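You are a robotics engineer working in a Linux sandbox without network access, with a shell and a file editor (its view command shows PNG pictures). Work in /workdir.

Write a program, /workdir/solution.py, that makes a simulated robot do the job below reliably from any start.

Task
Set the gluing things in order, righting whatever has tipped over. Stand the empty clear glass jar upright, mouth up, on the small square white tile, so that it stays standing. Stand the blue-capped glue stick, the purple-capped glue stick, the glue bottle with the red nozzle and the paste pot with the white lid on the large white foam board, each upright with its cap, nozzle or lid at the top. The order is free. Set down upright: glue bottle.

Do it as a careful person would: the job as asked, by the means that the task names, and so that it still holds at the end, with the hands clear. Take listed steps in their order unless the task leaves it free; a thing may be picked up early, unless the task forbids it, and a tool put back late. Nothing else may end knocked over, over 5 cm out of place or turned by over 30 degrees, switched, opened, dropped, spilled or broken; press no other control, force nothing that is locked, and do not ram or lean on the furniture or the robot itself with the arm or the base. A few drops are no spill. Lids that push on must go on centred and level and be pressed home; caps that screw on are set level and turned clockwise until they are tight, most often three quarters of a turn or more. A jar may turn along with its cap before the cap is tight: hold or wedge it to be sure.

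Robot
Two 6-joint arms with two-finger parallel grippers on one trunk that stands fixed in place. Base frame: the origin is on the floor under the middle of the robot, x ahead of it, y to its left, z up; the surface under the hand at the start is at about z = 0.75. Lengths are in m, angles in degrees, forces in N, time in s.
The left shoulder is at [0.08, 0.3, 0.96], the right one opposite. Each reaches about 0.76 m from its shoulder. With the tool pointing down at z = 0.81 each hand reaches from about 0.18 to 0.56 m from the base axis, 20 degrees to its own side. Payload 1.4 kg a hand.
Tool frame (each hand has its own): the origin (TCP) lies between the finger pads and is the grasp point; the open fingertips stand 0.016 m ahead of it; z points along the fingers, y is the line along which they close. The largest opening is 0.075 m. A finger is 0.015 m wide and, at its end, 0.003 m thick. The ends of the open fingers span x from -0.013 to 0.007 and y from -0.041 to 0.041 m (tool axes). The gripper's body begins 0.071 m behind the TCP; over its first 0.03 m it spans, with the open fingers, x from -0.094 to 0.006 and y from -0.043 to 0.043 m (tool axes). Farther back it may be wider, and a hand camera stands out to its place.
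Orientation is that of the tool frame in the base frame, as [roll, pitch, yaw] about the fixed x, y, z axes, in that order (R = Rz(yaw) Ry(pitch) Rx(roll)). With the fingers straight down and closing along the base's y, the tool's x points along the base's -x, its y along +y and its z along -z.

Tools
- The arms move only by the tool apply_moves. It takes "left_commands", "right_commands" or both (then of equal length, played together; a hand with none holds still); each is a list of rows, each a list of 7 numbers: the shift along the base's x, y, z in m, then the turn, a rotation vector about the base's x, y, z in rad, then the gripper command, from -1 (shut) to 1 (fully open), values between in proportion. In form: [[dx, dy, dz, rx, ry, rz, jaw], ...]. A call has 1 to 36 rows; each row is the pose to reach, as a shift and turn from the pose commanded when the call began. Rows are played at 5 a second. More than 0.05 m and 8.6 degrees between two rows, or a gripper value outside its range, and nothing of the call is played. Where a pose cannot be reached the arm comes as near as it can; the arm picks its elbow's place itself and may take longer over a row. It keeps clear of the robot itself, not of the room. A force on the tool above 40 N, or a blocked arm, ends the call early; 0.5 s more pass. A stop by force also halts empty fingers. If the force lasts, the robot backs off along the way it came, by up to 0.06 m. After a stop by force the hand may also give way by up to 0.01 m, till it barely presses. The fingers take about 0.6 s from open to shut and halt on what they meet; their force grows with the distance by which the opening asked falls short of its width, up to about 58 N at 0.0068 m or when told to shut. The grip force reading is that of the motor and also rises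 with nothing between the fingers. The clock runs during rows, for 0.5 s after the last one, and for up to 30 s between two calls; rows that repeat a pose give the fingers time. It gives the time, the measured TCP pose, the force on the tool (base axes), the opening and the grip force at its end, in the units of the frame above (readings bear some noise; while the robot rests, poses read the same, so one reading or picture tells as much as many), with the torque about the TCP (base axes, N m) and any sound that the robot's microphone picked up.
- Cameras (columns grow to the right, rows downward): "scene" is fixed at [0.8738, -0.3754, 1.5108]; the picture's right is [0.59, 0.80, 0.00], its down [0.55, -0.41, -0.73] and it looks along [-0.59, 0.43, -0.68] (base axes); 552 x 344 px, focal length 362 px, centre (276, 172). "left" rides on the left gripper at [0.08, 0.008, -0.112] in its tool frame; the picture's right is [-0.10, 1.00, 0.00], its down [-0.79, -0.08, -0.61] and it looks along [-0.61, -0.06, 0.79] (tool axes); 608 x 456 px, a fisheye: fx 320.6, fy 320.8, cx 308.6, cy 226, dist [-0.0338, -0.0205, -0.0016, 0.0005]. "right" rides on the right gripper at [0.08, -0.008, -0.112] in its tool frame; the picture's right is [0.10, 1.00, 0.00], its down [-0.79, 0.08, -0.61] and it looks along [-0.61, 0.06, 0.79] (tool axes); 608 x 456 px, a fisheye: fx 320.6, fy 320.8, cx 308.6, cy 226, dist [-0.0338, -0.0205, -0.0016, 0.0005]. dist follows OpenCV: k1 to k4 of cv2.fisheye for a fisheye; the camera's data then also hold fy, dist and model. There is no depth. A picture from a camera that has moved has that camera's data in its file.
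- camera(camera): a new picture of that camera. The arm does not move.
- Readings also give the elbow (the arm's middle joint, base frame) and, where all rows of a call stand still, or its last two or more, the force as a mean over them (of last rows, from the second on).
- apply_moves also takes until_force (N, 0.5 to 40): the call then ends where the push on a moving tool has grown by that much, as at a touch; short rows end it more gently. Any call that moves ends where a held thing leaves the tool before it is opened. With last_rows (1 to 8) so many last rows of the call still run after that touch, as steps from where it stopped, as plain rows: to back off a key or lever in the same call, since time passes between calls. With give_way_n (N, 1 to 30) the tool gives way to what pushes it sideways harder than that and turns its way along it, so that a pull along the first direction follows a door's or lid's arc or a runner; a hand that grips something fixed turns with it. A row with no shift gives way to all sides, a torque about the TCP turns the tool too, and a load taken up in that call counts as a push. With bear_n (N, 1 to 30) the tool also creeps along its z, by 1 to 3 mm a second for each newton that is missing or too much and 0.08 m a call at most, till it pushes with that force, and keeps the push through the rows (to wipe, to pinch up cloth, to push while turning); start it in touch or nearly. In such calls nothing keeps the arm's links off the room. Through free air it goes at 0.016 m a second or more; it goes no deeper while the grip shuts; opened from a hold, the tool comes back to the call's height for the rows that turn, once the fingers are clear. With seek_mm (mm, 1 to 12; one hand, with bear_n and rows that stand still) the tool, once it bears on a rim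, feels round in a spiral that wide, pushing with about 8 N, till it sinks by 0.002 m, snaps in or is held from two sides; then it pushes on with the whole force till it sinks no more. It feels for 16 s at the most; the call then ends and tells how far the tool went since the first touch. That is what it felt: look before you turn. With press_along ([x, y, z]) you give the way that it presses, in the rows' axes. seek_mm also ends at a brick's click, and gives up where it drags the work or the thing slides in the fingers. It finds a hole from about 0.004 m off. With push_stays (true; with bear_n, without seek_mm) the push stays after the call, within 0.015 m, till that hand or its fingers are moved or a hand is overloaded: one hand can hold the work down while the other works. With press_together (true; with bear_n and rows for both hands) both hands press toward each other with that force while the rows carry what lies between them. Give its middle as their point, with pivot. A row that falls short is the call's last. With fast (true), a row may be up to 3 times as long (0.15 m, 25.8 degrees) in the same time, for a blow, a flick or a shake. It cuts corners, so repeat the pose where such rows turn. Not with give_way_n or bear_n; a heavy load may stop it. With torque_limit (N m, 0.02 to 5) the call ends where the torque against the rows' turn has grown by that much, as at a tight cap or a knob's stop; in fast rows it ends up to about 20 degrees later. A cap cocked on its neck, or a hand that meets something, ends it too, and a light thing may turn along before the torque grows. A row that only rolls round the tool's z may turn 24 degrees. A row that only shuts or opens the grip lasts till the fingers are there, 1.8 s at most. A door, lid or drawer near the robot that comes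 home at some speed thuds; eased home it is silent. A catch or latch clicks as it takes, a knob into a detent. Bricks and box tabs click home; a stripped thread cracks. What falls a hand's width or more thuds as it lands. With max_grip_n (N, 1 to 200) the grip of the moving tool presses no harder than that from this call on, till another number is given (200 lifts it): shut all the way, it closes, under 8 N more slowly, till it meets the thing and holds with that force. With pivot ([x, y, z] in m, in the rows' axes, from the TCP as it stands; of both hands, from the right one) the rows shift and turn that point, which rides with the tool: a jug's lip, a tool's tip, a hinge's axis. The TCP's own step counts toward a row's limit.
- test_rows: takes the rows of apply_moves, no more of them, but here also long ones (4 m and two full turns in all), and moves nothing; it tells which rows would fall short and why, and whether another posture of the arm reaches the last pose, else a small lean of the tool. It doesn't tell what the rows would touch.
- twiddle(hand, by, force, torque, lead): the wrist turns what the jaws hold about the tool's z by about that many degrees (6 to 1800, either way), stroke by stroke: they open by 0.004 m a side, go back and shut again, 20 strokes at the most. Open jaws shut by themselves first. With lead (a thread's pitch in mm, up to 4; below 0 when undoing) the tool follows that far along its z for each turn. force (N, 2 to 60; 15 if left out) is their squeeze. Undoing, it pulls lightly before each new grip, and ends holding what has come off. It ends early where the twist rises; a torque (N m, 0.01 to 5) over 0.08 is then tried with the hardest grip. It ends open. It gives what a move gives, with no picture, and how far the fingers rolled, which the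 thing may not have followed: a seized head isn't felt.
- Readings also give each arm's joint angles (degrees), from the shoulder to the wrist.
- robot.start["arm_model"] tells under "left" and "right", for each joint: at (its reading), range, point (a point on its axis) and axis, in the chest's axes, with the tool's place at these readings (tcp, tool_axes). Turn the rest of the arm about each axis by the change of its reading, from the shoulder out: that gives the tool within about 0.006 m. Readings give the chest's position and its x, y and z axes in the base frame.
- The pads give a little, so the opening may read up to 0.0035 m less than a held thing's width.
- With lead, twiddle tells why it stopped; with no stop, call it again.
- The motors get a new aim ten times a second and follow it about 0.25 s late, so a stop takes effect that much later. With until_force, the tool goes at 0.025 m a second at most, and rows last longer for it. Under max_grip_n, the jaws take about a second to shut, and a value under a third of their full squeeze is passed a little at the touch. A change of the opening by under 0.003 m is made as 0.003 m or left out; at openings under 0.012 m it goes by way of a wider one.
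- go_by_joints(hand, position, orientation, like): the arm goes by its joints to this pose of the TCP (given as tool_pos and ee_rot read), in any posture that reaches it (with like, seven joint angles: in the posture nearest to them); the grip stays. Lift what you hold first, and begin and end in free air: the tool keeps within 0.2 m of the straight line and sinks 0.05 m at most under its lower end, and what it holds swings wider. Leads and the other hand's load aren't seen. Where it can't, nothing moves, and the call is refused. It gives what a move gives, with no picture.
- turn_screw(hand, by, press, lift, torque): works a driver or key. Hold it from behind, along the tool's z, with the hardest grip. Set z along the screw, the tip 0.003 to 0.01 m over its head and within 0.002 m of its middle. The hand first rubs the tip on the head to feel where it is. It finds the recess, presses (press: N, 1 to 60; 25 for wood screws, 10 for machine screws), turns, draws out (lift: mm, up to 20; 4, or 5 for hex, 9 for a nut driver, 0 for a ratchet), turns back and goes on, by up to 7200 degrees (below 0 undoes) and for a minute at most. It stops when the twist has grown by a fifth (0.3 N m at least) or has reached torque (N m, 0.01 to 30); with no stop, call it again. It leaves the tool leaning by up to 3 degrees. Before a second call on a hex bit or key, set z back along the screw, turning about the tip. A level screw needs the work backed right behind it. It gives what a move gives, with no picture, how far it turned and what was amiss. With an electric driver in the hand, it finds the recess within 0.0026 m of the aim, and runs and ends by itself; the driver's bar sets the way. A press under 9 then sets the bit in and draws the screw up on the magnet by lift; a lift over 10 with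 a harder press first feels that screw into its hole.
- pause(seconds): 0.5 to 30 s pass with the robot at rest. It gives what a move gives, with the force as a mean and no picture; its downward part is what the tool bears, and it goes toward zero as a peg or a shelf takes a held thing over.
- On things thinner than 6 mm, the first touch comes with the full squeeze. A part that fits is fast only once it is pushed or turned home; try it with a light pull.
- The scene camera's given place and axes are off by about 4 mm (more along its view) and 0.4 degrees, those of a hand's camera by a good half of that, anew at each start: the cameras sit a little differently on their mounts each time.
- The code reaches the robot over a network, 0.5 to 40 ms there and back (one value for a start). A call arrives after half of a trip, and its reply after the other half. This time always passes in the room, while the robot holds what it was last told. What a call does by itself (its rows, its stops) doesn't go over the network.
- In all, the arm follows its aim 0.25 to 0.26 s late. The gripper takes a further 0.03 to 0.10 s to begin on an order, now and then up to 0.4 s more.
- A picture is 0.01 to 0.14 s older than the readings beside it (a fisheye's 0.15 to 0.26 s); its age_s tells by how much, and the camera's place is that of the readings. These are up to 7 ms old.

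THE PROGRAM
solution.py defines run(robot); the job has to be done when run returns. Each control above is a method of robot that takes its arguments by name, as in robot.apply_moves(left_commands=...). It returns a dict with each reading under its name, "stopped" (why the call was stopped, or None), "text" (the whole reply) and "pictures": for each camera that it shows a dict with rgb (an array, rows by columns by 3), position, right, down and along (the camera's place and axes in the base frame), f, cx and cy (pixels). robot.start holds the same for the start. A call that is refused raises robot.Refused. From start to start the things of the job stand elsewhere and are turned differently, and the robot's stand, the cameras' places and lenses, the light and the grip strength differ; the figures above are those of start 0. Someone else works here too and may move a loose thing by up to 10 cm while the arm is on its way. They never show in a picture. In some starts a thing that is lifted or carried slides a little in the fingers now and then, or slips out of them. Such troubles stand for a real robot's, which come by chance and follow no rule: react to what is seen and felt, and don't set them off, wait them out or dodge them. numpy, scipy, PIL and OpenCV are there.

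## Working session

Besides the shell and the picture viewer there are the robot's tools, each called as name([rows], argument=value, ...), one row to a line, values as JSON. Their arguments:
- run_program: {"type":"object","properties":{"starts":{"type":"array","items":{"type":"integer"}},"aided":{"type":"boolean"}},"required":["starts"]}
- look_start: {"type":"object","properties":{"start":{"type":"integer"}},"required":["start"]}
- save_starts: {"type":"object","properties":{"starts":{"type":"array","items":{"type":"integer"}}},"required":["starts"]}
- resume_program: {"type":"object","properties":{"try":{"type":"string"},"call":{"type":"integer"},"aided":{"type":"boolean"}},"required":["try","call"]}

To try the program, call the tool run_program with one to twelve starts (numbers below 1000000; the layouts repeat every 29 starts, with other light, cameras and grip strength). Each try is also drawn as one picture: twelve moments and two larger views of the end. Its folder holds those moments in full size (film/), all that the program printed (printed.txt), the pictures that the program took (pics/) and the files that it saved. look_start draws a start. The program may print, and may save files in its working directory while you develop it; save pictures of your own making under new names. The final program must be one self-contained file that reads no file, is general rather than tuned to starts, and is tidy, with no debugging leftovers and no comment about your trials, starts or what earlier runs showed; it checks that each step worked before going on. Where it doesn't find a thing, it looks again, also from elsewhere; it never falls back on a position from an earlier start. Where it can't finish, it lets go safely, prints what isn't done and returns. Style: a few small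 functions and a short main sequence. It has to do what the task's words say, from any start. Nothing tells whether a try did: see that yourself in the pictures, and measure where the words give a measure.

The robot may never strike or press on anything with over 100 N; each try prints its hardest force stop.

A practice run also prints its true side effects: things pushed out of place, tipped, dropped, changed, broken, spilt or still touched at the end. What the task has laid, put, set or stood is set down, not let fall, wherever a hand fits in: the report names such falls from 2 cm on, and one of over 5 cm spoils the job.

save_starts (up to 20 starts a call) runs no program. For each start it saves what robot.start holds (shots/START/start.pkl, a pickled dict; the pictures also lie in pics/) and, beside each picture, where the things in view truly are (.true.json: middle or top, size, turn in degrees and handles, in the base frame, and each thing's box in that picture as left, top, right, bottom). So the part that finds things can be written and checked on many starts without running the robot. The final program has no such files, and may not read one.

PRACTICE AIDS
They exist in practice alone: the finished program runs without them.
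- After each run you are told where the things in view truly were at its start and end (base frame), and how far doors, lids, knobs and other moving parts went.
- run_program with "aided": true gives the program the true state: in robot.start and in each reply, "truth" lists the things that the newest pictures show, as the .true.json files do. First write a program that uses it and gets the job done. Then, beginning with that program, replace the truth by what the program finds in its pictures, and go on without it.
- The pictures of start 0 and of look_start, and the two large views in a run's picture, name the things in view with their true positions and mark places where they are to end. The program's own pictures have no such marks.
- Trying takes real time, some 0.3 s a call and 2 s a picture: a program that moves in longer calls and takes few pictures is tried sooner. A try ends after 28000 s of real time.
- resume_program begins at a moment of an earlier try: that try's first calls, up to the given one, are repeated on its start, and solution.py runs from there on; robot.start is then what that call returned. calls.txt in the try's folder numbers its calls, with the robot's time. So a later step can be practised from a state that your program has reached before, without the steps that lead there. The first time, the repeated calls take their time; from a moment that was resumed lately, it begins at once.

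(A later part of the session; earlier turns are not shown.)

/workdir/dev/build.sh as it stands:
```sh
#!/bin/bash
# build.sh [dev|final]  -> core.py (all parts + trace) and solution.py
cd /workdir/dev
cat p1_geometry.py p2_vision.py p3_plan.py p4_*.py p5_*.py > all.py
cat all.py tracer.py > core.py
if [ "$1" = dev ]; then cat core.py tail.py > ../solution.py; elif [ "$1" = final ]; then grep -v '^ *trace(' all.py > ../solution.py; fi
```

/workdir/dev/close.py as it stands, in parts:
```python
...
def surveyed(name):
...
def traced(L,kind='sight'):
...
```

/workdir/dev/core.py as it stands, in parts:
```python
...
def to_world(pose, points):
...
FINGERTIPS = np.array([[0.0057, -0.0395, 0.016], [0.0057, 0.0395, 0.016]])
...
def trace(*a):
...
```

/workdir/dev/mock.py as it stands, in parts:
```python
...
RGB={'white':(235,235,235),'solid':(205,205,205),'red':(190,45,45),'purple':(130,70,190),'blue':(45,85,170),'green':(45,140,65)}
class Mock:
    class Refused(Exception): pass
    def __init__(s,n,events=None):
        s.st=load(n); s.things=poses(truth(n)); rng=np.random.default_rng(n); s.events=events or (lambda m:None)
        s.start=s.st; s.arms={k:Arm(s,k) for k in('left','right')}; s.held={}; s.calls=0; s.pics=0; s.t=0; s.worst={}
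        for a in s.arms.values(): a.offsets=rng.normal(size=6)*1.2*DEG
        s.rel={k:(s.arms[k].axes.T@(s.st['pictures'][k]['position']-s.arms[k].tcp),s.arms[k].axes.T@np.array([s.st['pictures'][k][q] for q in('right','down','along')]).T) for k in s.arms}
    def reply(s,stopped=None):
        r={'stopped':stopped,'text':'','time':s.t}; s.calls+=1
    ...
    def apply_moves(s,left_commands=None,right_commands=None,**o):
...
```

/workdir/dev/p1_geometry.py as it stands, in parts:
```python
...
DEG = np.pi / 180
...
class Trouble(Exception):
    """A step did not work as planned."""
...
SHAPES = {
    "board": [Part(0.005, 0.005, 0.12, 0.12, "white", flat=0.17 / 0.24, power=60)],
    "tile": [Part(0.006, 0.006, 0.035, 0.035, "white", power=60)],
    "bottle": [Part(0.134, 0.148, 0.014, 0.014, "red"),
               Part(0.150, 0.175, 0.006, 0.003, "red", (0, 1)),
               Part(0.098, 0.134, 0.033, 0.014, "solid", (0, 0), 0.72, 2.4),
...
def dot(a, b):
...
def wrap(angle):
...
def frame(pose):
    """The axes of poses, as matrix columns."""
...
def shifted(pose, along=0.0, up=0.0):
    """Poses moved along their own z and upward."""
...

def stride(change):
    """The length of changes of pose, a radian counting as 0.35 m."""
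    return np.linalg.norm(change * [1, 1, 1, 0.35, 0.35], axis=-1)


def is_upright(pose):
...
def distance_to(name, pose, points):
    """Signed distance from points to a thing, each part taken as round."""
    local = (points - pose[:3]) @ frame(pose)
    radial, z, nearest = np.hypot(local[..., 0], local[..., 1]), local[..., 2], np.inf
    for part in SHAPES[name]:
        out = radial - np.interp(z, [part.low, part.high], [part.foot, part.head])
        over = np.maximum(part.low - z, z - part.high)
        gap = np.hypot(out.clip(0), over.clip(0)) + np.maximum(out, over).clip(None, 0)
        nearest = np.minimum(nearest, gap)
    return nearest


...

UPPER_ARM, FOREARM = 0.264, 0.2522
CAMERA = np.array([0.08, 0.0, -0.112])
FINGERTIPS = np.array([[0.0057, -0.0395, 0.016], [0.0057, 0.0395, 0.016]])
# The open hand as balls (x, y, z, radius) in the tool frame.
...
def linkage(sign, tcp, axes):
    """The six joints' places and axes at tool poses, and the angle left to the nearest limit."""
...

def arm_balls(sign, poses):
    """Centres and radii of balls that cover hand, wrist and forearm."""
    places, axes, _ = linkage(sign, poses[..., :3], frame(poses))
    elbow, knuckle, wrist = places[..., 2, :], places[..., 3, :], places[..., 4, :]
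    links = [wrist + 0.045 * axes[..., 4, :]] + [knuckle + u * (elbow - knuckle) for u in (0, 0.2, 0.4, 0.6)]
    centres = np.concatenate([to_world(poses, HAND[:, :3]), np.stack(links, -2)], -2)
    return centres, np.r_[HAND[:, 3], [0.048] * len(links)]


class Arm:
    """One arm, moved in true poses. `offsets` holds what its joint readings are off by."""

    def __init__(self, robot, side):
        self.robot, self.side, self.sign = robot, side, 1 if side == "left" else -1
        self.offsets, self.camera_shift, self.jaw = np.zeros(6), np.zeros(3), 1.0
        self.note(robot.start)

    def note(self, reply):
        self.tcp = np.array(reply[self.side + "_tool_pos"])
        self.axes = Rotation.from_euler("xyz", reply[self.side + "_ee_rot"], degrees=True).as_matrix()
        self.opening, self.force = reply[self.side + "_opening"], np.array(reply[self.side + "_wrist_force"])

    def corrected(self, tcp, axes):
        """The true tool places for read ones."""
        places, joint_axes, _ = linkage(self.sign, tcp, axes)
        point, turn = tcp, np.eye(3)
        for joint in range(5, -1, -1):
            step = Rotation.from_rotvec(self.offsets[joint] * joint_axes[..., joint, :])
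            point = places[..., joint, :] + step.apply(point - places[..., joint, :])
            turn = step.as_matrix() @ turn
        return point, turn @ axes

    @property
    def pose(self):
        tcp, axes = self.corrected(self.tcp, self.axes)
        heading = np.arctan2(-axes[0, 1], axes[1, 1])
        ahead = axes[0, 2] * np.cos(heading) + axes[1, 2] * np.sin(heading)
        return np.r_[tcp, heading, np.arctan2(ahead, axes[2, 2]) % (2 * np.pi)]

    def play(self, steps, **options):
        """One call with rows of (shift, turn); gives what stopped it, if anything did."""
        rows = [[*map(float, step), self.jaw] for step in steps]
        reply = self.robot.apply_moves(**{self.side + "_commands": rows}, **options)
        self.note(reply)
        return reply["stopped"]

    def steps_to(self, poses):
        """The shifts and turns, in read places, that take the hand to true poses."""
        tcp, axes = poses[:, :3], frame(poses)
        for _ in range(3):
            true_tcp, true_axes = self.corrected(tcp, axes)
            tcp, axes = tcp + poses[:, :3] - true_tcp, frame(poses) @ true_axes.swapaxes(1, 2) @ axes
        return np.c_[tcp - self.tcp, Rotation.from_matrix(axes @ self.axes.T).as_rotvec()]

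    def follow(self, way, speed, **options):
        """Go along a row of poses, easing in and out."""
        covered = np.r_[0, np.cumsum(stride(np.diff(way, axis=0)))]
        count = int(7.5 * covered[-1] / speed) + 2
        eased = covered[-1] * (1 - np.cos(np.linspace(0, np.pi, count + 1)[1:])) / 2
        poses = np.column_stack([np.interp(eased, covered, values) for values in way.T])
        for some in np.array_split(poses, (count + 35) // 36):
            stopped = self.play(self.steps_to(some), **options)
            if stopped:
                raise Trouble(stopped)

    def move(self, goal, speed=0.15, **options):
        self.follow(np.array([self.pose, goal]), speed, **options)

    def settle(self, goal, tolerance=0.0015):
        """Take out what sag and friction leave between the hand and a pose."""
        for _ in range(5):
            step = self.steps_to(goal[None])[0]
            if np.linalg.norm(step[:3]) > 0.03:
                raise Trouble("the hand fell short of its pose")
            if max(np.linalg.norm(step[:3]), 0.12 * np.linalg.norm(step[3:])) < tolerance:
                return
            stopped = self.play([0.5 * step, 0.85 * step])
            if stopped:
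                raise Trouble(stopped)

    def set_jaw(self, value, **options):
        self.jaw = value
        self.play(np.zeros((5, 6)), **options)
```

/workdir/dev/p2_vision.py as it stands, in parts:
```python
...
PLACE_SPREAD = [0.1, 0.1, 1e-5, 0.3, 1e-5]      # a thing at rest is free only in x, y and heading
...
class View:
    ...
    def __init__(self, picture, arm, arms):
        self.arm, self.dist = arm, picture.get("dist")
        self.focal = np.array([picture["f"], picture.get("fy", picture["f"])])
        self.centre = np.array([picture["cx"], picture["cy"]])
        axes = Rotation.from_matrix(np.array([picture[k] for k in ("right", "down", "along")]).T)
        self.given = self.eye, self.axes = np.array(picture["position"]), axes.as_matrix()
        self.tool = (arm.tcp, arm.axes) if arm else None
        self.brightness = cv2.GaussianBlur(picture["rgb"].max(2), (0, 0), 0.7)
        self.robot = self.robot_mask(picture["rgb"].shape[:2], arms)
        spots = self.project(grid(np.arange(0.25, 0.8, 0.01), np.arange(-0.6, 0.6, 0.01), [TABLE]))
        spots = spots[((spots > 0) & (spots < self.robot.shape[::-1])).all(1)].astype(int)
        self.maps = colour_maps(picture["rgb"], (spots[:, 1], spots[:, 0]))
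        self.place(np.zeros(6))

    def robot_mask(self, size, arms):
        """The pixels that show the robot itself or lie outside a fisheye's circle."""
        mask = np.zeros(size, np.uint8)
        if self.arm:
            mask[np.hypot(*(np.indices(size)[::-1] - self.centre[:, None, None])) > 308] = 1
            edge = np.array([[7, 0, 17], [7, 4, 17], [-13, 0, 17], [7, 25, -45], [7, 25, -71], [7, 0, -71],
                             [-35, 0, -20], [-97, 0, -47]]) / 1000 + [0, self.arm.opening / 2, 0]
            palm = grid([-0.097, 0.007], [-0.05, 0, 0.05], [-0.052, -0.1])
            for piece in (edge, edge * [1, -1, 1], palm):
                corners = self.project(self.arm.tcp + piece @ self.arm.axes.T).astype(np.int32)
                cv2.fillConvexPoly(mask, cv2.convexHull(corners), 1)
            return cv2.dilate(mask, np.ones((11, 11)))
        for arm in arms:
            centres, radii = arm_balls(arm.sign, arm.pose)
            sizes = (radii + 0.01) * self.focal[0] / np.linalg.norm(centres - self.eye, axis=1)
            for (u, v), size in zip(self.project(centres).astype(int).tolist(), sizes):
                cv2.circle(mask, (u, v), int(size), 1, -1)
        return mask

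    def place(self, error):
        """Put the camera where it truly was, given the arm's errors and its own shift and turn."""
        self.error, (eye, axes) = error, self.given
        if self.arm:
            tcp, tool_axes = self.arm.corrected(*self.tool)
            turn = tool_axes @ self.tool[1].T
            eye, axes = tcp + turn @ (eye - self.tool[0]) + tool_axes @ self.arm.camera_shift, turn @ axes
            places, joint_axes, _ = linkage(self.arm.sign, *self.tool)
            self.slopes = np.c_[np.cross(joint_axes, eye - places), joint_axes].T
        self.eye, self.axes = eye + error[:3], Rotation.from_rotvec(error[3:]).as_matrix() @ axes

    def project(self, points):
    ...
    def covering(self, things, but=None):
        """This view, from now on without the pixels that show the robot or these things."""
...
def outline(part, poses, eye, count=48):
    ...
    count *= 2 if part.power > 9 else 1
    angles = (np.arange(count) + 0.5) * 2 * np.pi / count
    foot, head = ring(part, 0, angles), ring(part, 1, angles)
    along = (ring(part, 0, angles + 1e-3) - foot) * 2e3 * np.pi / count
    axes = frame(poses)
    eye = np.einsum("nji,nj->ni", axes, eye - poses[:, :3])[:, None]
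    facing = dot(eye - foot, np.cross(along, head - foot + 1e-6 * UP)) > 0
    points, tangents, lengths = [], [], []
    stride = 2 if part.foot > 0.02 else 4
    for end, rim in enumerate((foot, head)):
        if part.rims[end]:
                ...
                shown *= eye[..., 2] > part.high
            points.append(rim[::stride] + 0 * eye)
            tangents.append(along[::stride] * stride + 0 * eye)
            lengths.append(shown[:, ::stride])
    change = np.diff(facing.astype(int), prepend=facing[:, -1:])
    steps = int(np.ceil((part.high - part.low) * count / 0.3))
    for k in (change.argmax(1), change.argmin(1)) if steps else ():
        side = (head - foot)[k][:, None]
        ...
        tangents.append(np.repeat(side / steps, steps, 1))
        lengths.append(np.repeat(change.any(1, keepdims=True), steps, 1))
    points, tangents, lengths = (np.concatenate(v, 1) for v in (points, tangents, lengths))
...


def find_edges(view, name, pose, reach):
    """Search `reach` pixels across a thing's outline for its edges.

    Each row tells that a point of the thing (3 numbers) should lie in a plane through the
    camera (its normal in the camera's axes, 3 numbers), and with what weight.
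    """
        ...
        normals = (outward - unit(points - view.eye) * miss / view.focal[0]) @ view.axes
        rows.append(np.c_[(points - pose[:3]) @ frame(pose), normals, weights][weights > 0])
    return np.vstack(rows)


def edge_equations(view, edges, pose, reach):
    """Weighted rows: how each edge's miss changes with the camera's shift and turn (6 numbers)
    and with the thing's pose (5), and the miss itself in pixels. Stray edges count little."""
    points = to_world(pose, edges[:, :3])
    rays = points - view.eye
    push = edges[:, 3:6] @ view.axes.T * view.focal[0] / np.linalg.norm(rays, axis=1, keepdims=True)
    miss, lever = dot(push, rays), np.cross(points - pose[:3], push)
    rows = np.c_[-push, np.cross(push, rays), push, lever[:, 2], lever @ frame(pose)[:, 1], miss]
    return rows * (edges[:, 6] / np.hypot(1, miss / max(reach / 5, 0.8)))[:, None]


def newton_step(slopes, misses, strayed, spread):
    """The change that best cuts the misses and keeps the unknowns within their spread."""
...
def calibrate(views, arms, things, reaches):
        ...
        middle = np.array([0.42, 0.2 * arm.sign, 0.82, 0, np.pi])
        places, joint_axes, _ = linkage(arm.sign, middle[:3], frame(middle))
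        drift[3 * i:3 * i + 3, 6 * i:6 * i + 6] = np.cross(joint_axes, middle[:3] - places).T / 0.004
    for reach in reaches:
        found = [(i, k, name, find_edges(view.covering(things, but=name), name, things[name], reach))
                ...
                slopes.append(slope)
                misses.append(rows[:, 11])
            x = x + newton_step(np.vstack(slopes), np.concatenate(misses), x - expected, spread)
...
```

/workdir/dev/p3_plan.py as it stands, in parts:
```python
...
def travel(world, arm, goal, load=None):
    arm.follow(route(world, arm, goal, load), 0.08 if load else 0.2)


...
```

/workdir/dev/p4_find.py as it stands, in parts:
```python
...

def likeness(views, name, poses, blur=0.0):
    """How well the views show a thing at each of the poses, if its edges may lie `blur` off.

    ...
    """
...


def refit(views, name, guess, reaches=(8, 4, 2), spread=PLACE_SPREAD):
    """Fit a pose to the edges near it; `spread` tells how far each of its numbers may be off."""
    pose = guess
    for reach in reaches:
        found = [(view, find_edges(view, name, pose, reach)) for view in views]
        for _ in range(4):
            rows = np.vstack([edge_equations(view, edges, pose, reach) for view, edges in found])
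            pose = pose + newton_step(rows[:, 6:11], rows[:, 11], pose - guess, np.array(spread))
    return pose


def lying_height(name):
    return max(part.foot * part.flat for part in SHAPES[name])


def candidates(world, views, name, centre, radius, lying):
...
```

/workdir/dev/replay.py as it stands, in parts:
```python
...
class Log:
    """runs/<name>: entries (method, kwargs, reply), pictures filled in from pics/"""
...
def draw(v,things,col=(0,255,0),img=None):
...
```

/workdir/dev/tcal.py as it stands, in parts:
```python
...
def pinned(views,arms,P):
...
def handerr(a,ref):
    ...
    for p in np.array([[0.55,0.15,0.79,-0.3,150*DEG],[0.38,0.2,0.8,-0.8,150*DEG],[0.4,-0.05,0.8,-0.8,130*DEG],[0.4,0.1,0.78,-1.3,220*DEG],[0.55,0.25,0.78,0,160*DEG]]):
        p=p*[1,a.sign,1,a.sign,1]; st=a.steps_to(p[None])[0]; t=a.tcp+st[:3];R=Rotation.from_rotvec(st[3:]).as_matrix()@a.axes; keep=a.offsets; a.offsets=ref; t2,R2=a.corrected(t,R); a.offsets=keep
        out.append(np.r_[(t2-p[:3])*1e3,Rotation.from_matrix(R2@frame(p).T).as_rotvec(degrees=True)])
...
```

View /workdir/view/c.png

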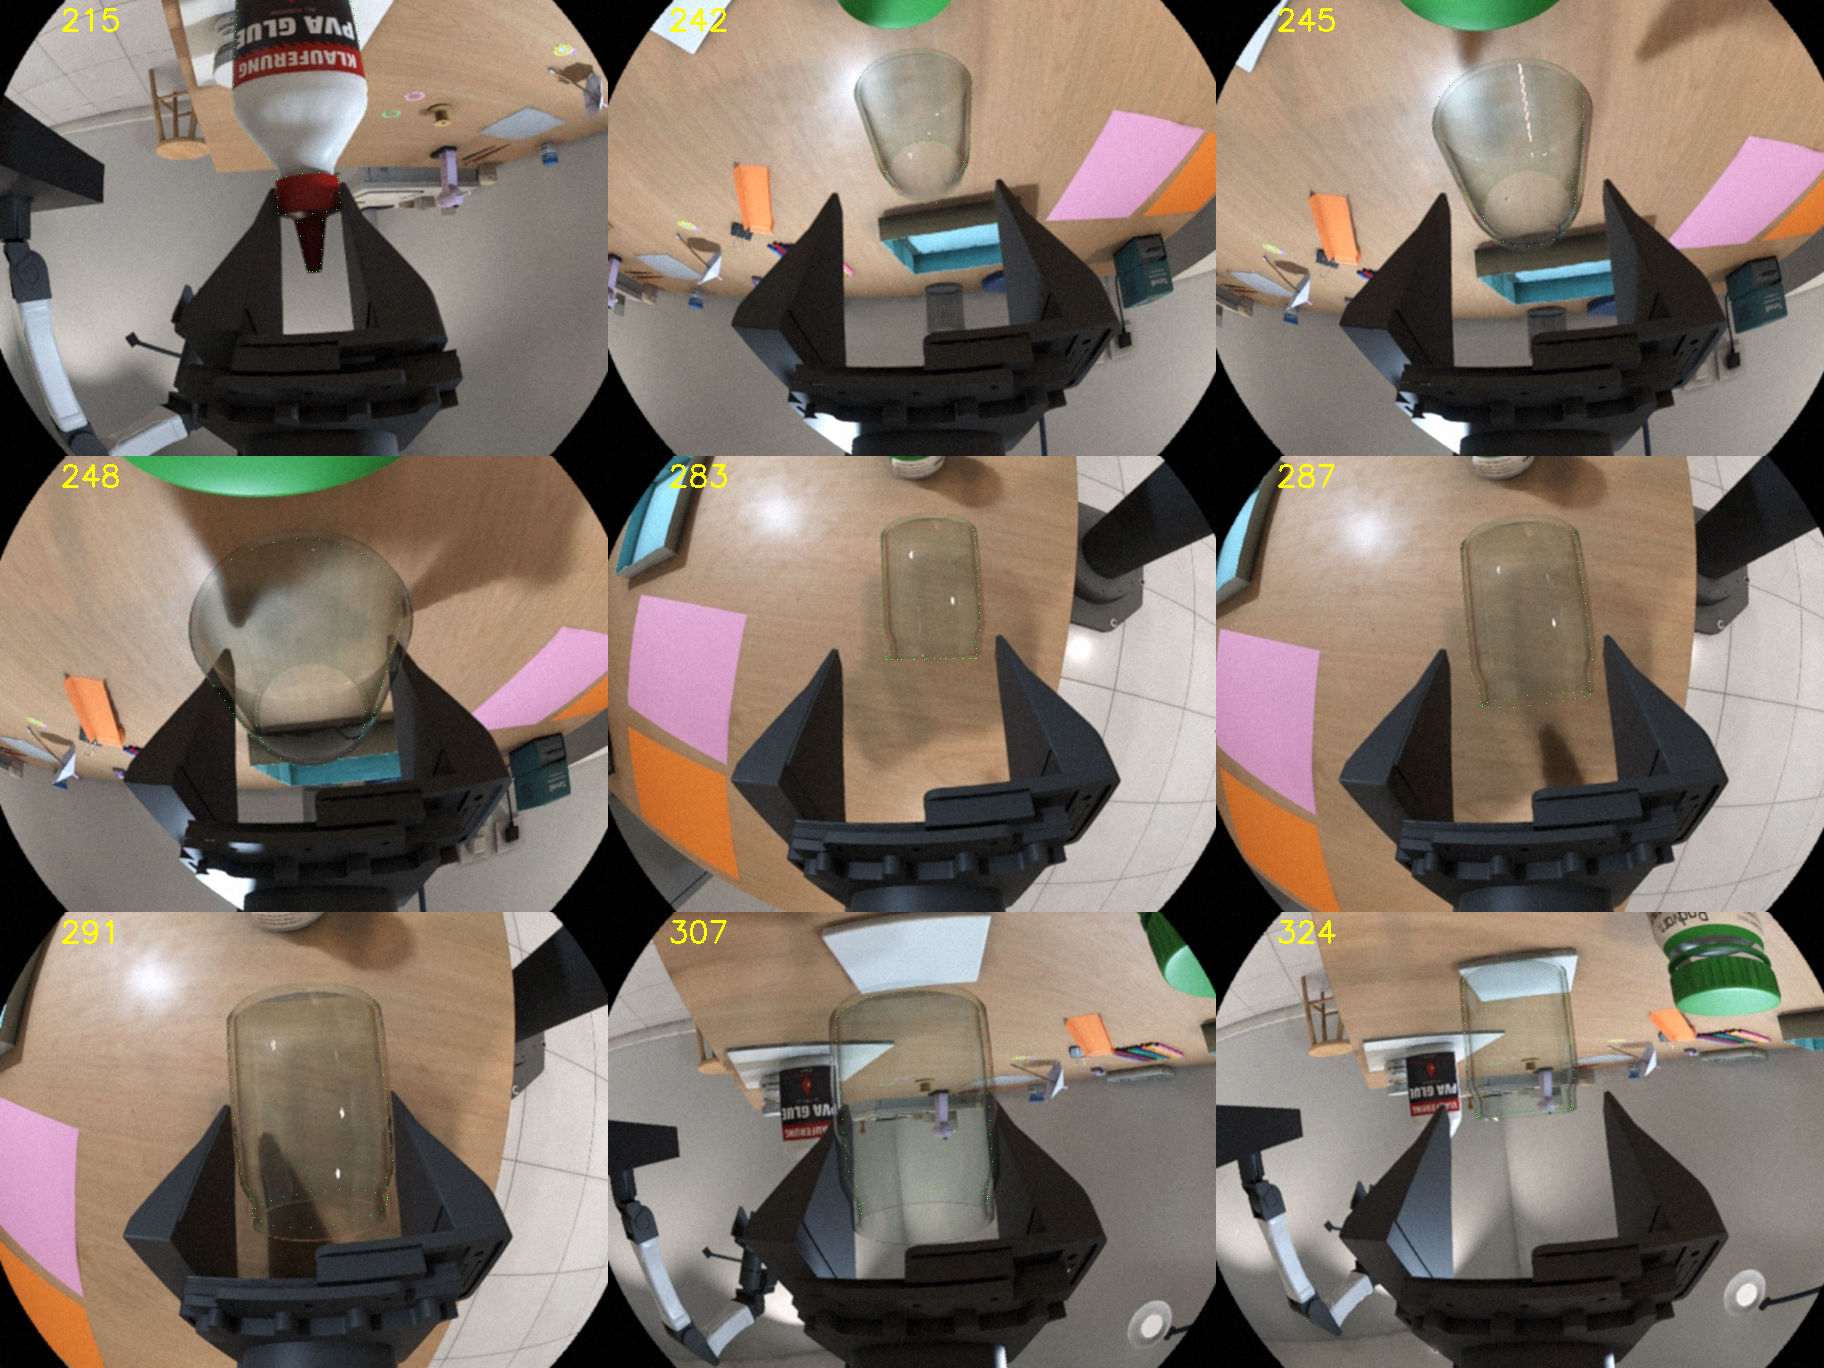

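```bash
cd /workdir/dev; python - <<'E'
s=open('p1_geometry.py').read()
s=s.replace('''UPPER_ARM, FOREARM = 0.264, 0.2522
''','''UPPER_ARM, FOREARM = 0.264, 0.2522
FRICTION = np.array([0.2, 0.5, 0.35, 0.25, 0.38, 0.28]) * DEG       # how far each joint trails its command
''')
s=s.replace('''def arm_balls(sign, poses):''','''def joint_slopes(sign, tcp, axes, point):
    """How a point on the tool shifts, and the tool turns, with each joint (a column each)."""
    places, joint_axes, _ = linkage(sign, tcp, axes)
    return np.c_[np.cross(joint_axes, point - places), joint_axes].T


def change(old, new):
    """The shift and the turn from one (place, axes) to another."""
    return np.r_[new[0] - old[0], Rotation.from_matrix(new[1] @ old[1].T).as_rotvec()]


def changed(tool, step):
    return tool[0] + step[:3], Rotation.from_rotvec(step[3:]).as_matrix() @ tool[1]


def arm_balls(sign, poses):''')
old=s[s.index("class Arm:"):]
new='''class Arm:
    """One arm, moved in true poses.

    `offsets` holds what its joint readings are off by, `lead` how far each joint's command is ahead of it.
    """

    def __init__(self, robot, side):
        self.robot, self.side, self.sign = robot, side, 1 if side == "left" else -1
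        self.offsets, self.lead, self.camera_shift, self.jaw = np.zeros(6), np.zeros(6), np.zeros(3), 1.0
        self.note(robot.start)

    def note(self, reply):
        axes = Rotation.from_euler("xyz", reply[self.side + "_ee_rot"], degrees=True).as_matrix()
        self.tool = np.array(reply[self.side + "_tool_pos"]), axes
        self.opening = reply[self.side + "_opening"]

    def corrected(self, tcp, axes):
        """The tool's true place and axes for read ones."""
        places, joint_axes, _ = linkage(self.sign, tcp, axes)
        for place, axis, offset in zip(places[::-1], joint_axes[::-1], self.offsets[::-1]):
            turn = Rotation.from_rotvec(offset * axis).as_matrix()
            tcp, axes = place + turn @ (tcp - place), turn @ axes
        return tcp, axes

    def as_read(self, pose):
        """What the readings will say when the hand is truly at a pose."""
        tool = wanted = pose[:3], frame(pose)
        for _ in range(3):
            tool = changed(tool, change(self.corrected(*tool), wanted))
        return tool

    @property
    def pose(self):
        tcp, axes = self.corrected(*self.tool)
        heading = np.arctan2(-axes[0, 1], axes[1, 1])
        ahead = axes[0, 2] * np.cos(heading) + axes[1, 2] * np.sin(heading)
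        return np.r_[tcp, heading, np.arctan2(ahead, axes[2, 2]) % (2 * np.pi)]

    def play(self, steps, **options):
        rows = [[*map(float, step), self.jaw] for step in steps]
        reply = self.robot.apply_moves(**{self.side + "_commands": rows}, **options)
        self.note(reply)
        return reply["stopped"]

    def pass_through(self, poses, **options):
        """One call with a row for each pose, each joint led by what friction holds it back."""
        tool, steps = self.tool, []
        commanded = changed(tool, joint_slopes(self.sign, *tool, tool[0]) @ self.lead)
        for pose in poses:
            last, tool = tool, self.as_read(pose)
            slopes = joint_slopes(self.sign, *tool, tool[0])
            self.lead = (self.lead + 3 * np.linalg.solve(slopes, change(last, tool))).clip(-FRICTION, FRICTION)
            steps.append(change(commanded, changed(tool, slopes @ self.lead)))
        stopped = self.play(steps, **options)
        self.lead = (self.lead + np.linalg.solve(slopes, change(self.tool, tool))).clip(-FRICTION, FRICTION)
        if stopped:
            raise Trouble(stopped)

    def follow(self, way, speed, **options):
        """Go along a row of poses, easing in and out."""
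        covered = np.r_[0, np.cumsum(stride(np.diff(way, axis=0)))]
        count = int(7.5 * covered[-1] / speed) + 2
        eased = covered[-1] * (1 - np.cos(np.linspace(0, np.pi, count + 1)[1:])) / 2
        poses = np.column_stack([np.interp(eased, covered, values) for values in way.T])
        for some in np.array_split(poses, (count + 35) // 36):
            self.pass_through(some, **options)

    def move(self, goal, speed=0.05, **options):
        self.follow(np.array([self.pose, goal]), speed, **options)

    def settle(self, goal, tolerance=0.0015):
        """Take out what is left between the hand and a pose."""
        for _ in range(5):
            miss = np.linalg.norm(change(self.tool, self.as_read(goal)) * [1, 1, 1, 0.1, 0.1, 0.1])
            trace("settle", miss * 1e3)
            if miss > 0.02:
                raise Trouble("the hand fell short of its pose")
            if miss < tolerance:
                return
            self.pass_through([goal, goal])

    def set_jaw(self, value, **options):
        self.jaw = value
        self.play(np.zeros((5, 6)), **options)

    @property
    def holding(self):
        return self.jaw < 0 and self.opening > 0.008


'''
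s=s.replace(old,new)
s=s.replace('''def stride(change):
    """The length of changes of pose, a radian counting as 0.35 m."""
    return np.linalg.norm(change * [1''','''def stride(steps):
    """The length of changes of pose, a radian counting as 0.35 m."""
    return np.linalg.norm(steps * [1''')
open('p1_geometry.py','w').write(s)

s=open('p2_vision.py').read()
s=s.replace("self.tool = (arm.tcp, arm.axes) if arm else None","self.tool = arm.tool if arm else None")
s=s.replace("self.project(self.arm.tcp + piece @ self.arm.axes.T)","self.project(self.tool[0] + piece @ self.tool[1].T)")
s=s.replace('''            places, joint_axes, _ = linkage(self.arm.sign, *self.tool)
            self.slopes = np.c_[np.cross(joint_axes, eye - places), joint_axes].T
        self.eye, self.axes = eye + error[:3], Rotation.from_rotvec(error[3:]).as_matrix() @ axes
''','''            self.slopes = joint_slopes(self.arm.sign, *self.tool, eye)
        self.eye, self.axes = changed((eye, axes), error)
''')
s=s.replace('''        places, joint_axes, _ = linkage(arm.sign, middle[:3], frame(middle))
        drift[3 * i:3 * i + 3, 6 * i:6 * i + 6] = np.cross(joint_axes, middle[:3] - places).T / 0.004
''','''        drift[3 * i:, 6 * i:][:3, :6] = joint_slopes(arm.sign, middle[:3], frame(middle), middle[:3])[:3] / 0.004
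''')
s=s.replace("    stride = 2 if part.foot > 0.02 else 4\n","    skip = 2 if part.foot > 0.02 else 4\n").replace("rim[::stride]","rim[::skip]").replace("along[::stride] * stride","along[::skip] * skip").replace("shown[:, ::stride]","shown[:, ::skip]")
s=s.replace("    change = np.diff(facing.astype(int), prepend=facing[:, -1:])","    turning = np.diff(facing.astype(int), prepend=facing[:, -1:])").replace("(change.argmax(1), change.argmin(1))","(turning.argmax(1), turning.argmin(1))").replace("change.any(1, keepdims=True)","turning.any(1, keepdims=True)")
s=s.replace('''    camera (its normal in the camera's axes, 3 numbers), and with what weight.''','''    camera (its normal in the camera's axes, 3 numbers), with what weight, and its part's number.''')
s=s.replace('''    for part in SHAPES[name]:
        points, outward, lengths = (v[0] for''','''    for number, part in enumerate(SHAPES[name]):
        points, outward, lengths = (v[0] for''')
s=s.replace("normals, weights][weights > 0])","normals, weights, 0 * weights + number][weights > 0])")
s=s.replace('''def edge_equations(view, edges, pose, reach):
    """Weighted rows: how each edge's miss changes with the camera's shift and turn (6 numbers)
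    and with the thing's pose (5), and the miss itself in pixels. Stray edges count little."""
''','''def edge_equations(view, edges, pose, reach, swell=np.zeros(4)):
    """Weighted rows: how each edge's miss changes with the camera's shift and turn (6 numbers), the
    thing's pose (5) and its parts' swell (4), and the miss itself in pixels. Stray edges count little."""
''')
s=s.replace('''    miss, lever = dot(push, rays), np.cross(points - pose[:3], push)
    rows = np.c_[-push, np.cross(push, rays), push, lever[:, 2], lever @ frame(pose)[:, 1], miss]
''','''    part = edges[:, 7:] == np.arange(4)
    miss, lever = dot(push, rays) + part @ swell, np.cross(points - pose[:3], push)
    rows = np.c_[-push, np.cross(push, rays), push, lever[:, 2], lever @ frame(pose)[:, 1], part, miss]
''')
s=s.replace("misses.append(rows[:, 11])","misses.append(rows[:, -1])")
open('p2_vision.py','w').write(s)

s=open('p4_find.py').read()
old=s[s.index("def refit("):s.index("def lying_height")]
new='''def refit(views, name, guess, reaches=(8, 4, 2), spread=PLACE_SPREAD):
    """Fit a pose to the edges near it; `spread` tells how far each of its numbers may be off.

    Each part may swell or shrink by a pixel or two, as blurred edges do.
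    """
    x = expected = np.r_[guess, np.zeros(4)]
    for reach in reaches:
        found = [(view, find_edges(view, name, x[:5], reach)) for view in views]
        for _ in range(4):
            rows = np.vstack([edge_equations(view, edges, x[:5], reach, x[5:]) for view, edges in found])
            x = x + newton_step(rows[:, 6:-1], rows[:, -1], x - expected, np.r_[spread, [SWELL] * 4])
    return x[:5]


'''
s=s.replace(old,new)
s=s.replace("def likeness(","SWELL = 1.0\n\n\ndef likeness(")
open('p4_find.py','w').write(s)
s=open('p3_plan.py').read()
s=s.replace("0.08 if load else 0.2)","0.08 if load else 0.15)")
open('p3_plan.py','w').write(s)

s=open('mock.py').read()
s=s.replace("        s.start=s.st; s.arms={k:Arm(s,k)","        s.start=s.st; s.arms={k:MArm(s,k)")
s=s.replace("class Mock:","""class MArm(Arm):
    tcp=property(lambda s:s.tool[0],lambda s,v:setattr(s,'tool',(v,s.tool[1])))
    axes=property(lambda s:s.tool[1],lambda s,v:setattr(s,'tool',(s.tool[0],v)))
core.FRICTION[:]=0
class Mock:""")
open('mock.py','w').write(s)
E
sed -i 's/st=a.steps_to(p\[None\])\[0\]; t=a.tcp+st\[:3\];R=Rotation.from_rotvec(st\[3:\]).as_matrix()@a.axes;/t,R=a.as_read(p);/' tcal.py
./build.sh
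cat > tsight.py <<'E'
"""accuracy of close fits against the truth, with the arms calibrated on true poses"""
from close import *
from tcal import pinned
np.set_printoptions(precision=1,suppress=True,linewidth=200)
NAMES={'jar':'rinsing jar','bottle':'white glue bottle','paste pot':'paste pot','blue stick':'glue stick','purple stick':'glue stick','tile':'drip tile'}
MID={'jar':0.044,'bottle':0.0875,'paste pot':0.025,'blue stick':0.041,'purple stick':0.041,'tile':0.003}
def true_mid(L,i,n,near):
    c=[np.array(t['centre']) for t in L.log[i][2]['truth'] if t['name']==NAMES[n] and 'centre' in t]
    return min(c,key=lambda p:np.linalg.norm(p-near)) if c else None
def cases(run):
    f='/tmp/cases_%s.pkl'%run
    L,b,views=surveyed(run); pinned(views[:11],b.arms,L.truth0); out=[]
    for v in views[11:]: v.place(np.zeros(6) if v.arm else views[0].error)
    for i,n,P in traced(L):
        v=[v for v in views if v.i<=i and v.arm][-1]; g=P[0].copy(); mid=shifted(g,MID[n])[:3]; t=true_mid(L,v.i,n,mid)
        if t is None or np.linalg.norm(t-mid)>0.03: continue
        g[:3]+=t-mid; out.append((i,n,v.covering({}),g,v.tool and L.log[v.i-1][2][v.arm.side+'_opening']<0.07))
    return out
if __name__=='__main__':
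    C=sum([cases(r) for r in sys.argv[1:]],[]); rng=np.random.default_rng(0)
    for sw,sp in((1e-3,0.002),(1e-3,1e-5),(1,0.002),(2,0.002),(2,0.0007)):
        core.SWELL=sw; R={}
        for i,n,v,g,held in C:
            if held: continue
            for dz in(-0.004,0.004):
                p=refit([v],n,g+np.r_[rng.normal(size=2)*0.003,dz,0,0],(14,7,3),[.01,.01,sp,1e-5 if is_upright(g) else 0.1,1e-5])
                e=(shifted(p,MID[n])-shifted(g,MID[n]))[:3]@frame(np.r_[0,0,0,g[3],0]); R.setdefault(n[-5:],[]).append(np.r_[e*1e3,wrap(p[3]-g[3])/DEG])
        print('swell',sw,'zspread',sp)
        for n,e in R.items(): print('   %-6s'%n,'mean',np.mean(e,0),'rms',np.sqrt(np.mean(np.square(e),0)),'max',np.abs(e).max(0))
E
python tsight.py 009_start0 009_start2
```

```text
swell 0.001 zspread 0.002
   stick  mean [ 4.7  0.2 -2.6  0. ] rms [6.4 1.5 3.5 0. ] max [13.6  3.3  6.4  0. ]
   e pot  mean [ 1.2  0.2  1.1 -0. ] rms [3.8 3.4 2.5 0. ] max [7.3 5.7 6.6 0. ]
   ottle  mean [-3.7 -2.   0.4 -0. ] rms [5.6 2.7 3.3 0. ] max [10.8  4.   5.   0. ]
   jar    mean [ 1.7  1.8 -1.9 -0. ] rms [3.7 3.7 4.5 1.7] max [8.1 6.4 9.4 3.9]
swell 0.001 zspread 1e-05
   stick  mean [ 1.3  0.3 -0.   0. ] rms [6.5 1.5 4.  0. ] max [12.9  3.3  4.   0. ]
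   e pot  mean [ 4.5  1.   0.  -0. ] rms [15.6  5.5  4.   0. ] max [40.3 13.6  4.   0. ]
   ottle  mean [ 0.2 -1.9  0.  -0. ] rms [7.9 2.6 4.  0. ] max [20.1  4.   4.   0. ]
   jar    mean [ 0.1  2.2 -0.   0.4] rms [4.6 3.2 4.  2. ] max [13.2  7.   4.   4.2]
swell 1 zspread 0.002
   stick  mean [ 0.7  0.2 -0.7  0. ] rms [5.1 1.5 2.7 0. ] max [10.4  3.2  5.4  0. ]
   e pot  mean [ 2.5 -0.2  0.4 -0. ] rms [4.8 3.9 1.6 0. ] max [11.4  6.1  4.2  0. ]
   ottle  mean [ 0.5 -2.  -1.  -0. ] rms [4.8 2.7 2.9 0. ] max [9.1 3.9 4.6 0. ]
   jar    mean [ 0.6  2.9 -1.3 -0.3] rms [3.9 4.3 4.  1.5] max [7.3 8.  8.8 4. ]
swell 2 zspread 0.002
   stick  mean [-0.9  0.1  0.3  0. ] rms [6.4 1.4 3.1 0. ] max [12.6  3.3  4.7  0. ]
   e pot  mean [ 3.  -0.1  0.2 -0. ] rms [4.9 3.8 1.8 0. ] max [12.7  6.2  4.7  0. ]
   ottle  mean [ 1.5 -2.  -1.2  0. ] rms [6.  2.7 2.9 0. ] max [11.2  3.8  5.2  0. ]
   jar    mean [-1.2  2.4 -0.5 -0.1] rms [4.2 3.8 3.3 1.9] max [10.3  7.5  6.9  5.5]
swell 2 zspread 0.0007
   stick  mean [-0.4  0.1  0.   0. ] rms [7.5 1.4 3.9 0. ] max [16.4  3.2  4.2  0. ]
   e pot  mean [ 3.3 -0.1 -0.1 -0. ] rms [9.3 3.9 3.1 0. ] max [18.5  6.8  4.   0. ]
   ottle  mean [-0.2 -1.9 -0.2  0. ] rms [12.2  2.6  3.7  0. ] max [26.6  3.9  4.7  0. ]
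   jar    mean [-1.7  3.7 -0.1 -0.8] rms [4.2 4.3 3.8 1.8] max [8.1 7.  4.3 6. ]
```

```bash
cd /workdir/dev; cat > t1.py <<'E'
from close import *
np.set_printoptions(precision=1,suppress=True,linewidth=200)
L,b,views=surveyed(sys.argv[1]); T=traced(L); im=[]
for k,(i,n,P) in enumerate(T):
    if L.log[i+1][0]=='apply_moves' and 'max_grip_n' in L.log[i+1][1]:
        v=[v for v in views if v.i<=i and v.arm][-1]; a=v.arm
        a.note(L.log[i-1][2]); p0=a.pose; a.note(L.log[i+1][2]); p1=a.pose
        print(i,n,'thing in tool y',((P[1][:3]-p0[:3])@frame(p0))[1]*1e3,'hand moved',((p1-p0)[:3]@frame(p0))*1e3)
        img=draw(v,{n:P[-1]})
        for q in v.project(v.tool[0]*0+to_world(p0,FINGERTIPS)): cv2.circle(img,tuple(q.round().astype(int).tolist()),2,(0,0,255),-1)
        im.append(img[60:330,150:470])
cv2.imwrite('/workdir/view/c.png',cv2.resize(np.hstack(im[:4:1][:2]+im[-1:]),None,fx=2,fy=2))
E
python t1.py 009_start0
```

```text
54 blue stick thing in tool y -2.7751059573621557 hand moved [0.2 0.6 0.5]
90 purple stick thing in tool y -2.2539242697728583 hand moved [-2.1  0.3  1.6]
137 paste pot thing in tool y 1.3324288531839783 hand moved [-2.8 -0.6  0.3]
186 bottle thing in tool y -0.9450356092960445 hand moved [-0.7  0.2 -0.1]
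230 jar thing in tool y 2.583522389425443 hand moved [-2.4 -0.9  1.5]
```

View /workdir/view/c.png

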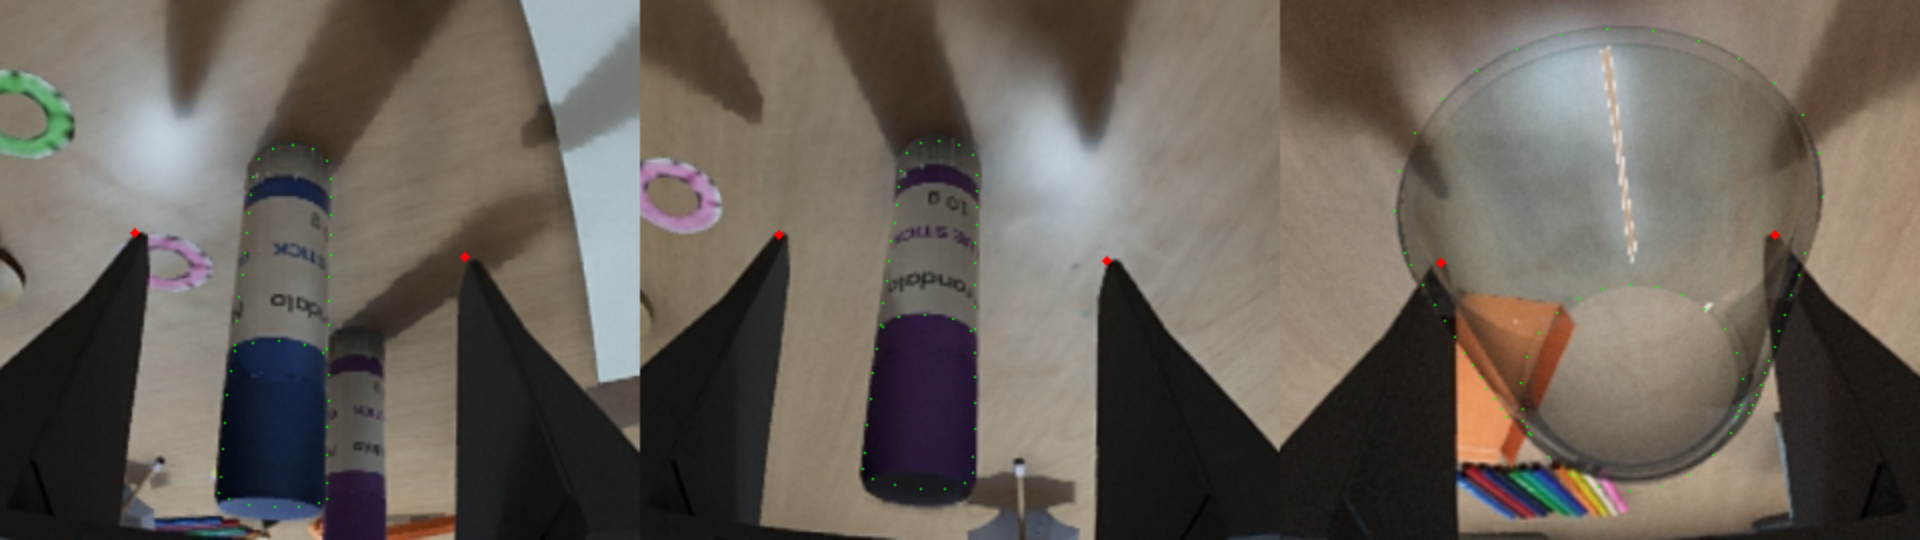

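```bash
cd /workdir/dev; cat > t2.py <<'E'
from close import *
np.set_printoptions(precision=1,suppress=True,linewidth=200)
L,b,views=surveyed(sys.argv[1])
print([a.camera_shift*1e3 for a in b.arms])
def tips(view,expected):
    out=[]
    for tip, (left, top) in zip(expected, expected.round().astype(int) - 16):
            window = view.brightness[top:top + 33, left:left + 33]
            dark = window <= np.percentile(window, [5, 70]).mean()
            dark[-1] = True
            pieces = cv2.connectedComponents(dark.astype(np.uint8))[1]
            rows, columns = np.nonzero(pieces == pieces[-1, 0])
            out+=[left + columns[rows <= rows.min() + 3].mean(), top + rows.min()]
    return np.array(out)
for v in views[:26]:
    if v.arm and L.log[v.i-1][2][v.arm.side+'_opening']>0.07:
        t,R=v.arm.corrected(*v.tool); e=v.project(t+FINGERTIPS@R.T)
        rel=(v.given[0]-v.tool[0])@v.tool[1]
        print(v.i,v.arm.side,'model',e.ravel(),'seen',tips(v,e),'cam in tool',rel*1e3,'own',v.error[:3]*1e3)
E
python t2.py 009_start0
```

```text
[array([-0.4, -1.8,  0.3]), array([-0.1,  3. , -2.2])]
9 left model [226.1 191.5 393.7 177.3] seen [228.6 191.  396.6 177. ] cam in tool [  79.1    7.7 -111.7] own [ 0.5  0.4 -0.3]
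12 left model [229.3 191.1 397.8 177.2] seen [228.6 191.  396.5 177. ] cam in tool [  79.2    7.7 -111.2] own [-0.4 -0.3 -0.3]
15 left model [228.5 192.1 395.4 177.9] seen [228.3 191.  396.7 177. ] cam in tool [  79.9    7.  -111.8] own [-0.1  0.5 -0.1]
18 left model [230.7 188.5 397.9 174.9] seen [228.6 191.  396.6 177. ] cam in tool [  79.6    7.1 -111.9] own [ 0.2 -0.3  0.5]
21 left model [228.3 193.3 395.1 179.4] seen [228.7 191.  396.5 177. ] cam in tool [  80.3    8.2 -111.6] own [ 0.2 -0.3  0.1]
25 right model [218.6 174.6 382.9 187.6] seen [219.3 176.  384.1 190. ] cam in tool [  80.3   -6.9 -111.9] own [ 0.1 -0.1  0.6]
28 right model [218.3 171.5 383.5 184.5] seen [216.7 176.  373.3 187. ] cam in tool [  78.1   -7.4 -112.3] own [-0.2 -0.2  0.2]
32 right model [222.7 175.3 387.7 189.3] seen [219.  159.  386.7 189. ] cam in tool [  80.2   -9.  -111.7] own [ 0.  -0.3 -0.3]
35 right model [216.6 175.1 380.7 188.4] seen [219.3 176.  386.9 190. ] cam in tool [  80.5   -6.8 -112.2] own [0.  0.4 0.3]
38 right model [223.8 174.9 389.3 189. ] seen [219.3 176.  386.8 190. ] cam in tool [  79.5   -8.9 -111.9] own [-0.5  0.2 -0.7]
42 right model [217.3 175.1 382.3 188.3] seen [219.3 176.  386.9 190. ] cam in tool [  79.7   -6.5 -111.8] own [0. 0. 0.]
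46 right model [217.7 175.  382.6 188.4] seen [219.3 176.  387.  190. ] cam in tool [  79.6   -6.5 -111.9] own [0. 0. 0.]
54 right model [217.1 175.5 382.  188.7] seen [219.3 176.  387.  190. ] cam in tool [  79.9   -6.3 -111.8] own [0. 0. 0.]
78 right model [217.2 174.9 381.9 188.2] seen [219.5 176.  386.9 190. ] cam in tool [  79.7   -6.4 -112. ] own [0. 0. 0.]
81 right model [216.9 175.2 382.  188.5] seen [219.5 176.  386.9 190. ] cam in tool [  79.7   -6.3 -111.8] own [0. 0. 0.]
84 right model [218.5 176.3 382.9 189.7] seen [219.3 176.  386.9 190. ] cam in tool [  80.4   -7.  -112. ] own [0. 0. 0.]
87 right model [218.2 176.1 382.2 189.5] seen [219.4 176.  387.  190. ] cam in tool [  80.5   -6.6 -112.3] own [0. 0. 0.]
90 right model [218.6 176.6 382.8 190. ] seen [219.3 176.  386.9 190. ] cam in tool [  80.7   -7.  -112.1] own [0. 0. 0.]
```

```bash
cd /workdir/dev; cat > t3.py <<'E'
from close import *
np.set_printoptions(precision=2,suppress=True,linewidth=200)
for run in sys.argv[1:]:
  L=Log(run)
  for side in('left','right'):
    out=[]
    for i,(m,kw,r) in enumerate(L.log):
        if side in r['pictures']:
            p=r['pictures'][side]; q=L.log[max(i-1,0)][2]; t=np.array(q[side+'_tool_pos']); R=Rotation.from_euler('xyz',q[side+'_ee_rot'],degrees=True).as_matrix()
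            C=Rotation.from_matrix(R.T@np.array([p[k] for k in('right','down','along')]).T)
            if not out: C0=C
            out.append(np.r_[(p['position']-t)@R*1e3,(C*C0.inv()).as_rotvec(degrees=True),q[side+'_joint angles'],i])
    out=np.array(out); print(run,side,'mean',out[:,:6].mean(0),'sd',out[:,:6].std(0),'first',out[0,:3])
    if run==sys.argv[1] and side=='right': print(out[:22])
E
python t3.py 009_start0 009_start2
```

```text
009_start0 left mean [  79.39    7.28 -111.64    0.08    0.      0.  ] sd [0.35 0.38 0.17 0.05 0.04 0.03] first [  79.68    6.92 -111.63]
009_start0 right mean [  79.86   -6.85 -111.95    0.     -0.04    0.02] sd [0.6  0.81 0.27 0.05 0.03 0.03] first [  80.74   -6.94 -111.83]
[[  80.74   -6.94 -111.83    0.      0.      0.     -0.2    26.7     0.     93.3    59.8    89.6    -0.4     0.  ]
 [  80.34   -6.89 -111.9    -0.01    0.01    0.04   20.7   -29.9     0.    119.7    70.1    91.4     5.5    25.  ]
 [  78.15   -7.44 -112.34   -0.02   -0.11   -0.02   41.5     6.5     0.    105.     67.6   110.2   -93.     28.  ]
 [  80.25   -8.98 -111.75    0.1    -0.05   -0.01    6.8    11.3     0.     93.7    73.8    81.     96.5    32.  ]
 [  80.51   -6.79 -112.2    -0.04    0.     -0.02    7.9   -10.5     0.    108.4    63.1    88.2    -5.8    35.  ]
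 [  79.47   -8.92 -111.92    0.07   -0.07    0.04   -7.     24.7     0.     79.4    73.1    71.1    97.5    38.  ]
 [  79.68   -6.47 -111.82   -0.06   -0.04    0.06    1.6    37.4     0.     81.3    48.4    69.    -57.     42.  ]
 [  79.63   -6.51 -111.95    0.02   -0.01    0.04    4.1    41.8     0.     82.8    41.4    70.    -54.9    46.  ]
 [  79.88   -6.32 -111.77   -0.04   -0.04    0.06    5.7    46.9     0.     82.8    36.6    70.5   -53.     54.  ]
 [  79.87   -6.27 -112.1     0.01   -0.02    0.06    1.     20.7     0.    116.3    30.4    69.9   -58.1    62.  ]
 [  79.63   -6.46 -111.94   -0.09   -0.06   -0.02    0.5    23.3     0.    118.1    25.8    69.1   -58.6    68.  ]
 [  79.5    -6.25 -112.01    0.03   -0.02    0.04    0.5    25.4     0.    118.9    23.     69.1   -58.6    75.  ]
 [  79.73   -6.43 -112.03   -0.06   -0.04   -0.01    0.4    25.4     0.    119.     22.8    68.8   -58.6    78.  ]
 [  79.67   -6.31 -111.76   -0.05   -0.02    0.04   -4.5    15.5     0.    116.7    38.3    68.1   -63.6    81.  ]
 [  80.45   -7.   -111.96   -0.03   -0.06   -0.01   18.     42.6     0.     70.4    46.2    91.4     0.7    84.  ]
 [  80.48   -6.6  -112.34    0.02   -0.01    0.01   18.3    50.3     0.     67.6    43.6    91.7     1.6    87.  ]
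 [  80.71   -6.95 -112.09   -0.01   -0.06    0.02   18.2    56.8     0.     63.7    40.7    91.6     1.9    90.  ]
 [  79.32   -6.45 -111.7    -0.08   -0.04   -0.01   14.1    25.      0.    108.3    36.5    72.6   -60.5   102.  ]
 [  78.86   -6.31 -111.69   -0.05   -0.03    0.01   16.1    29.6     0.    106.6    36.4    77.6   -59.1   110.  ]
 [  79.53   -6.24 -111.69    0.02   -0.09    0.05   16.1    31.4     0.    107.6    33.1    77.6   -59.1   120.  ]
 [  79.7    -6.58 -111.72   -0.04   -0.09   -0.01   16.2    31.3     0.    107.5    33.2    77.6   -59.1   123.  ]
 [  78.92   -6.58 -111.44    0.02   -0.04    0.05   13.4    24.1     0.    104.1    46.6    76.9   -61.5   126.  ]]
009_start2 left mean [  79.51    7.72 -111.59   -0.02    0.05    0.05] sd [0.31 0.41 0.28 0.08 0.05 0.05] first [  79.3     7.26 -111.73]
009_start2 right mean [  79.97   -8.27 -112.18   -0.06    0.01    0.01] sd [0.54 0.72 0.32 0.07 0.04 0.04] first [  80.19   -8.4  -111.58]
```

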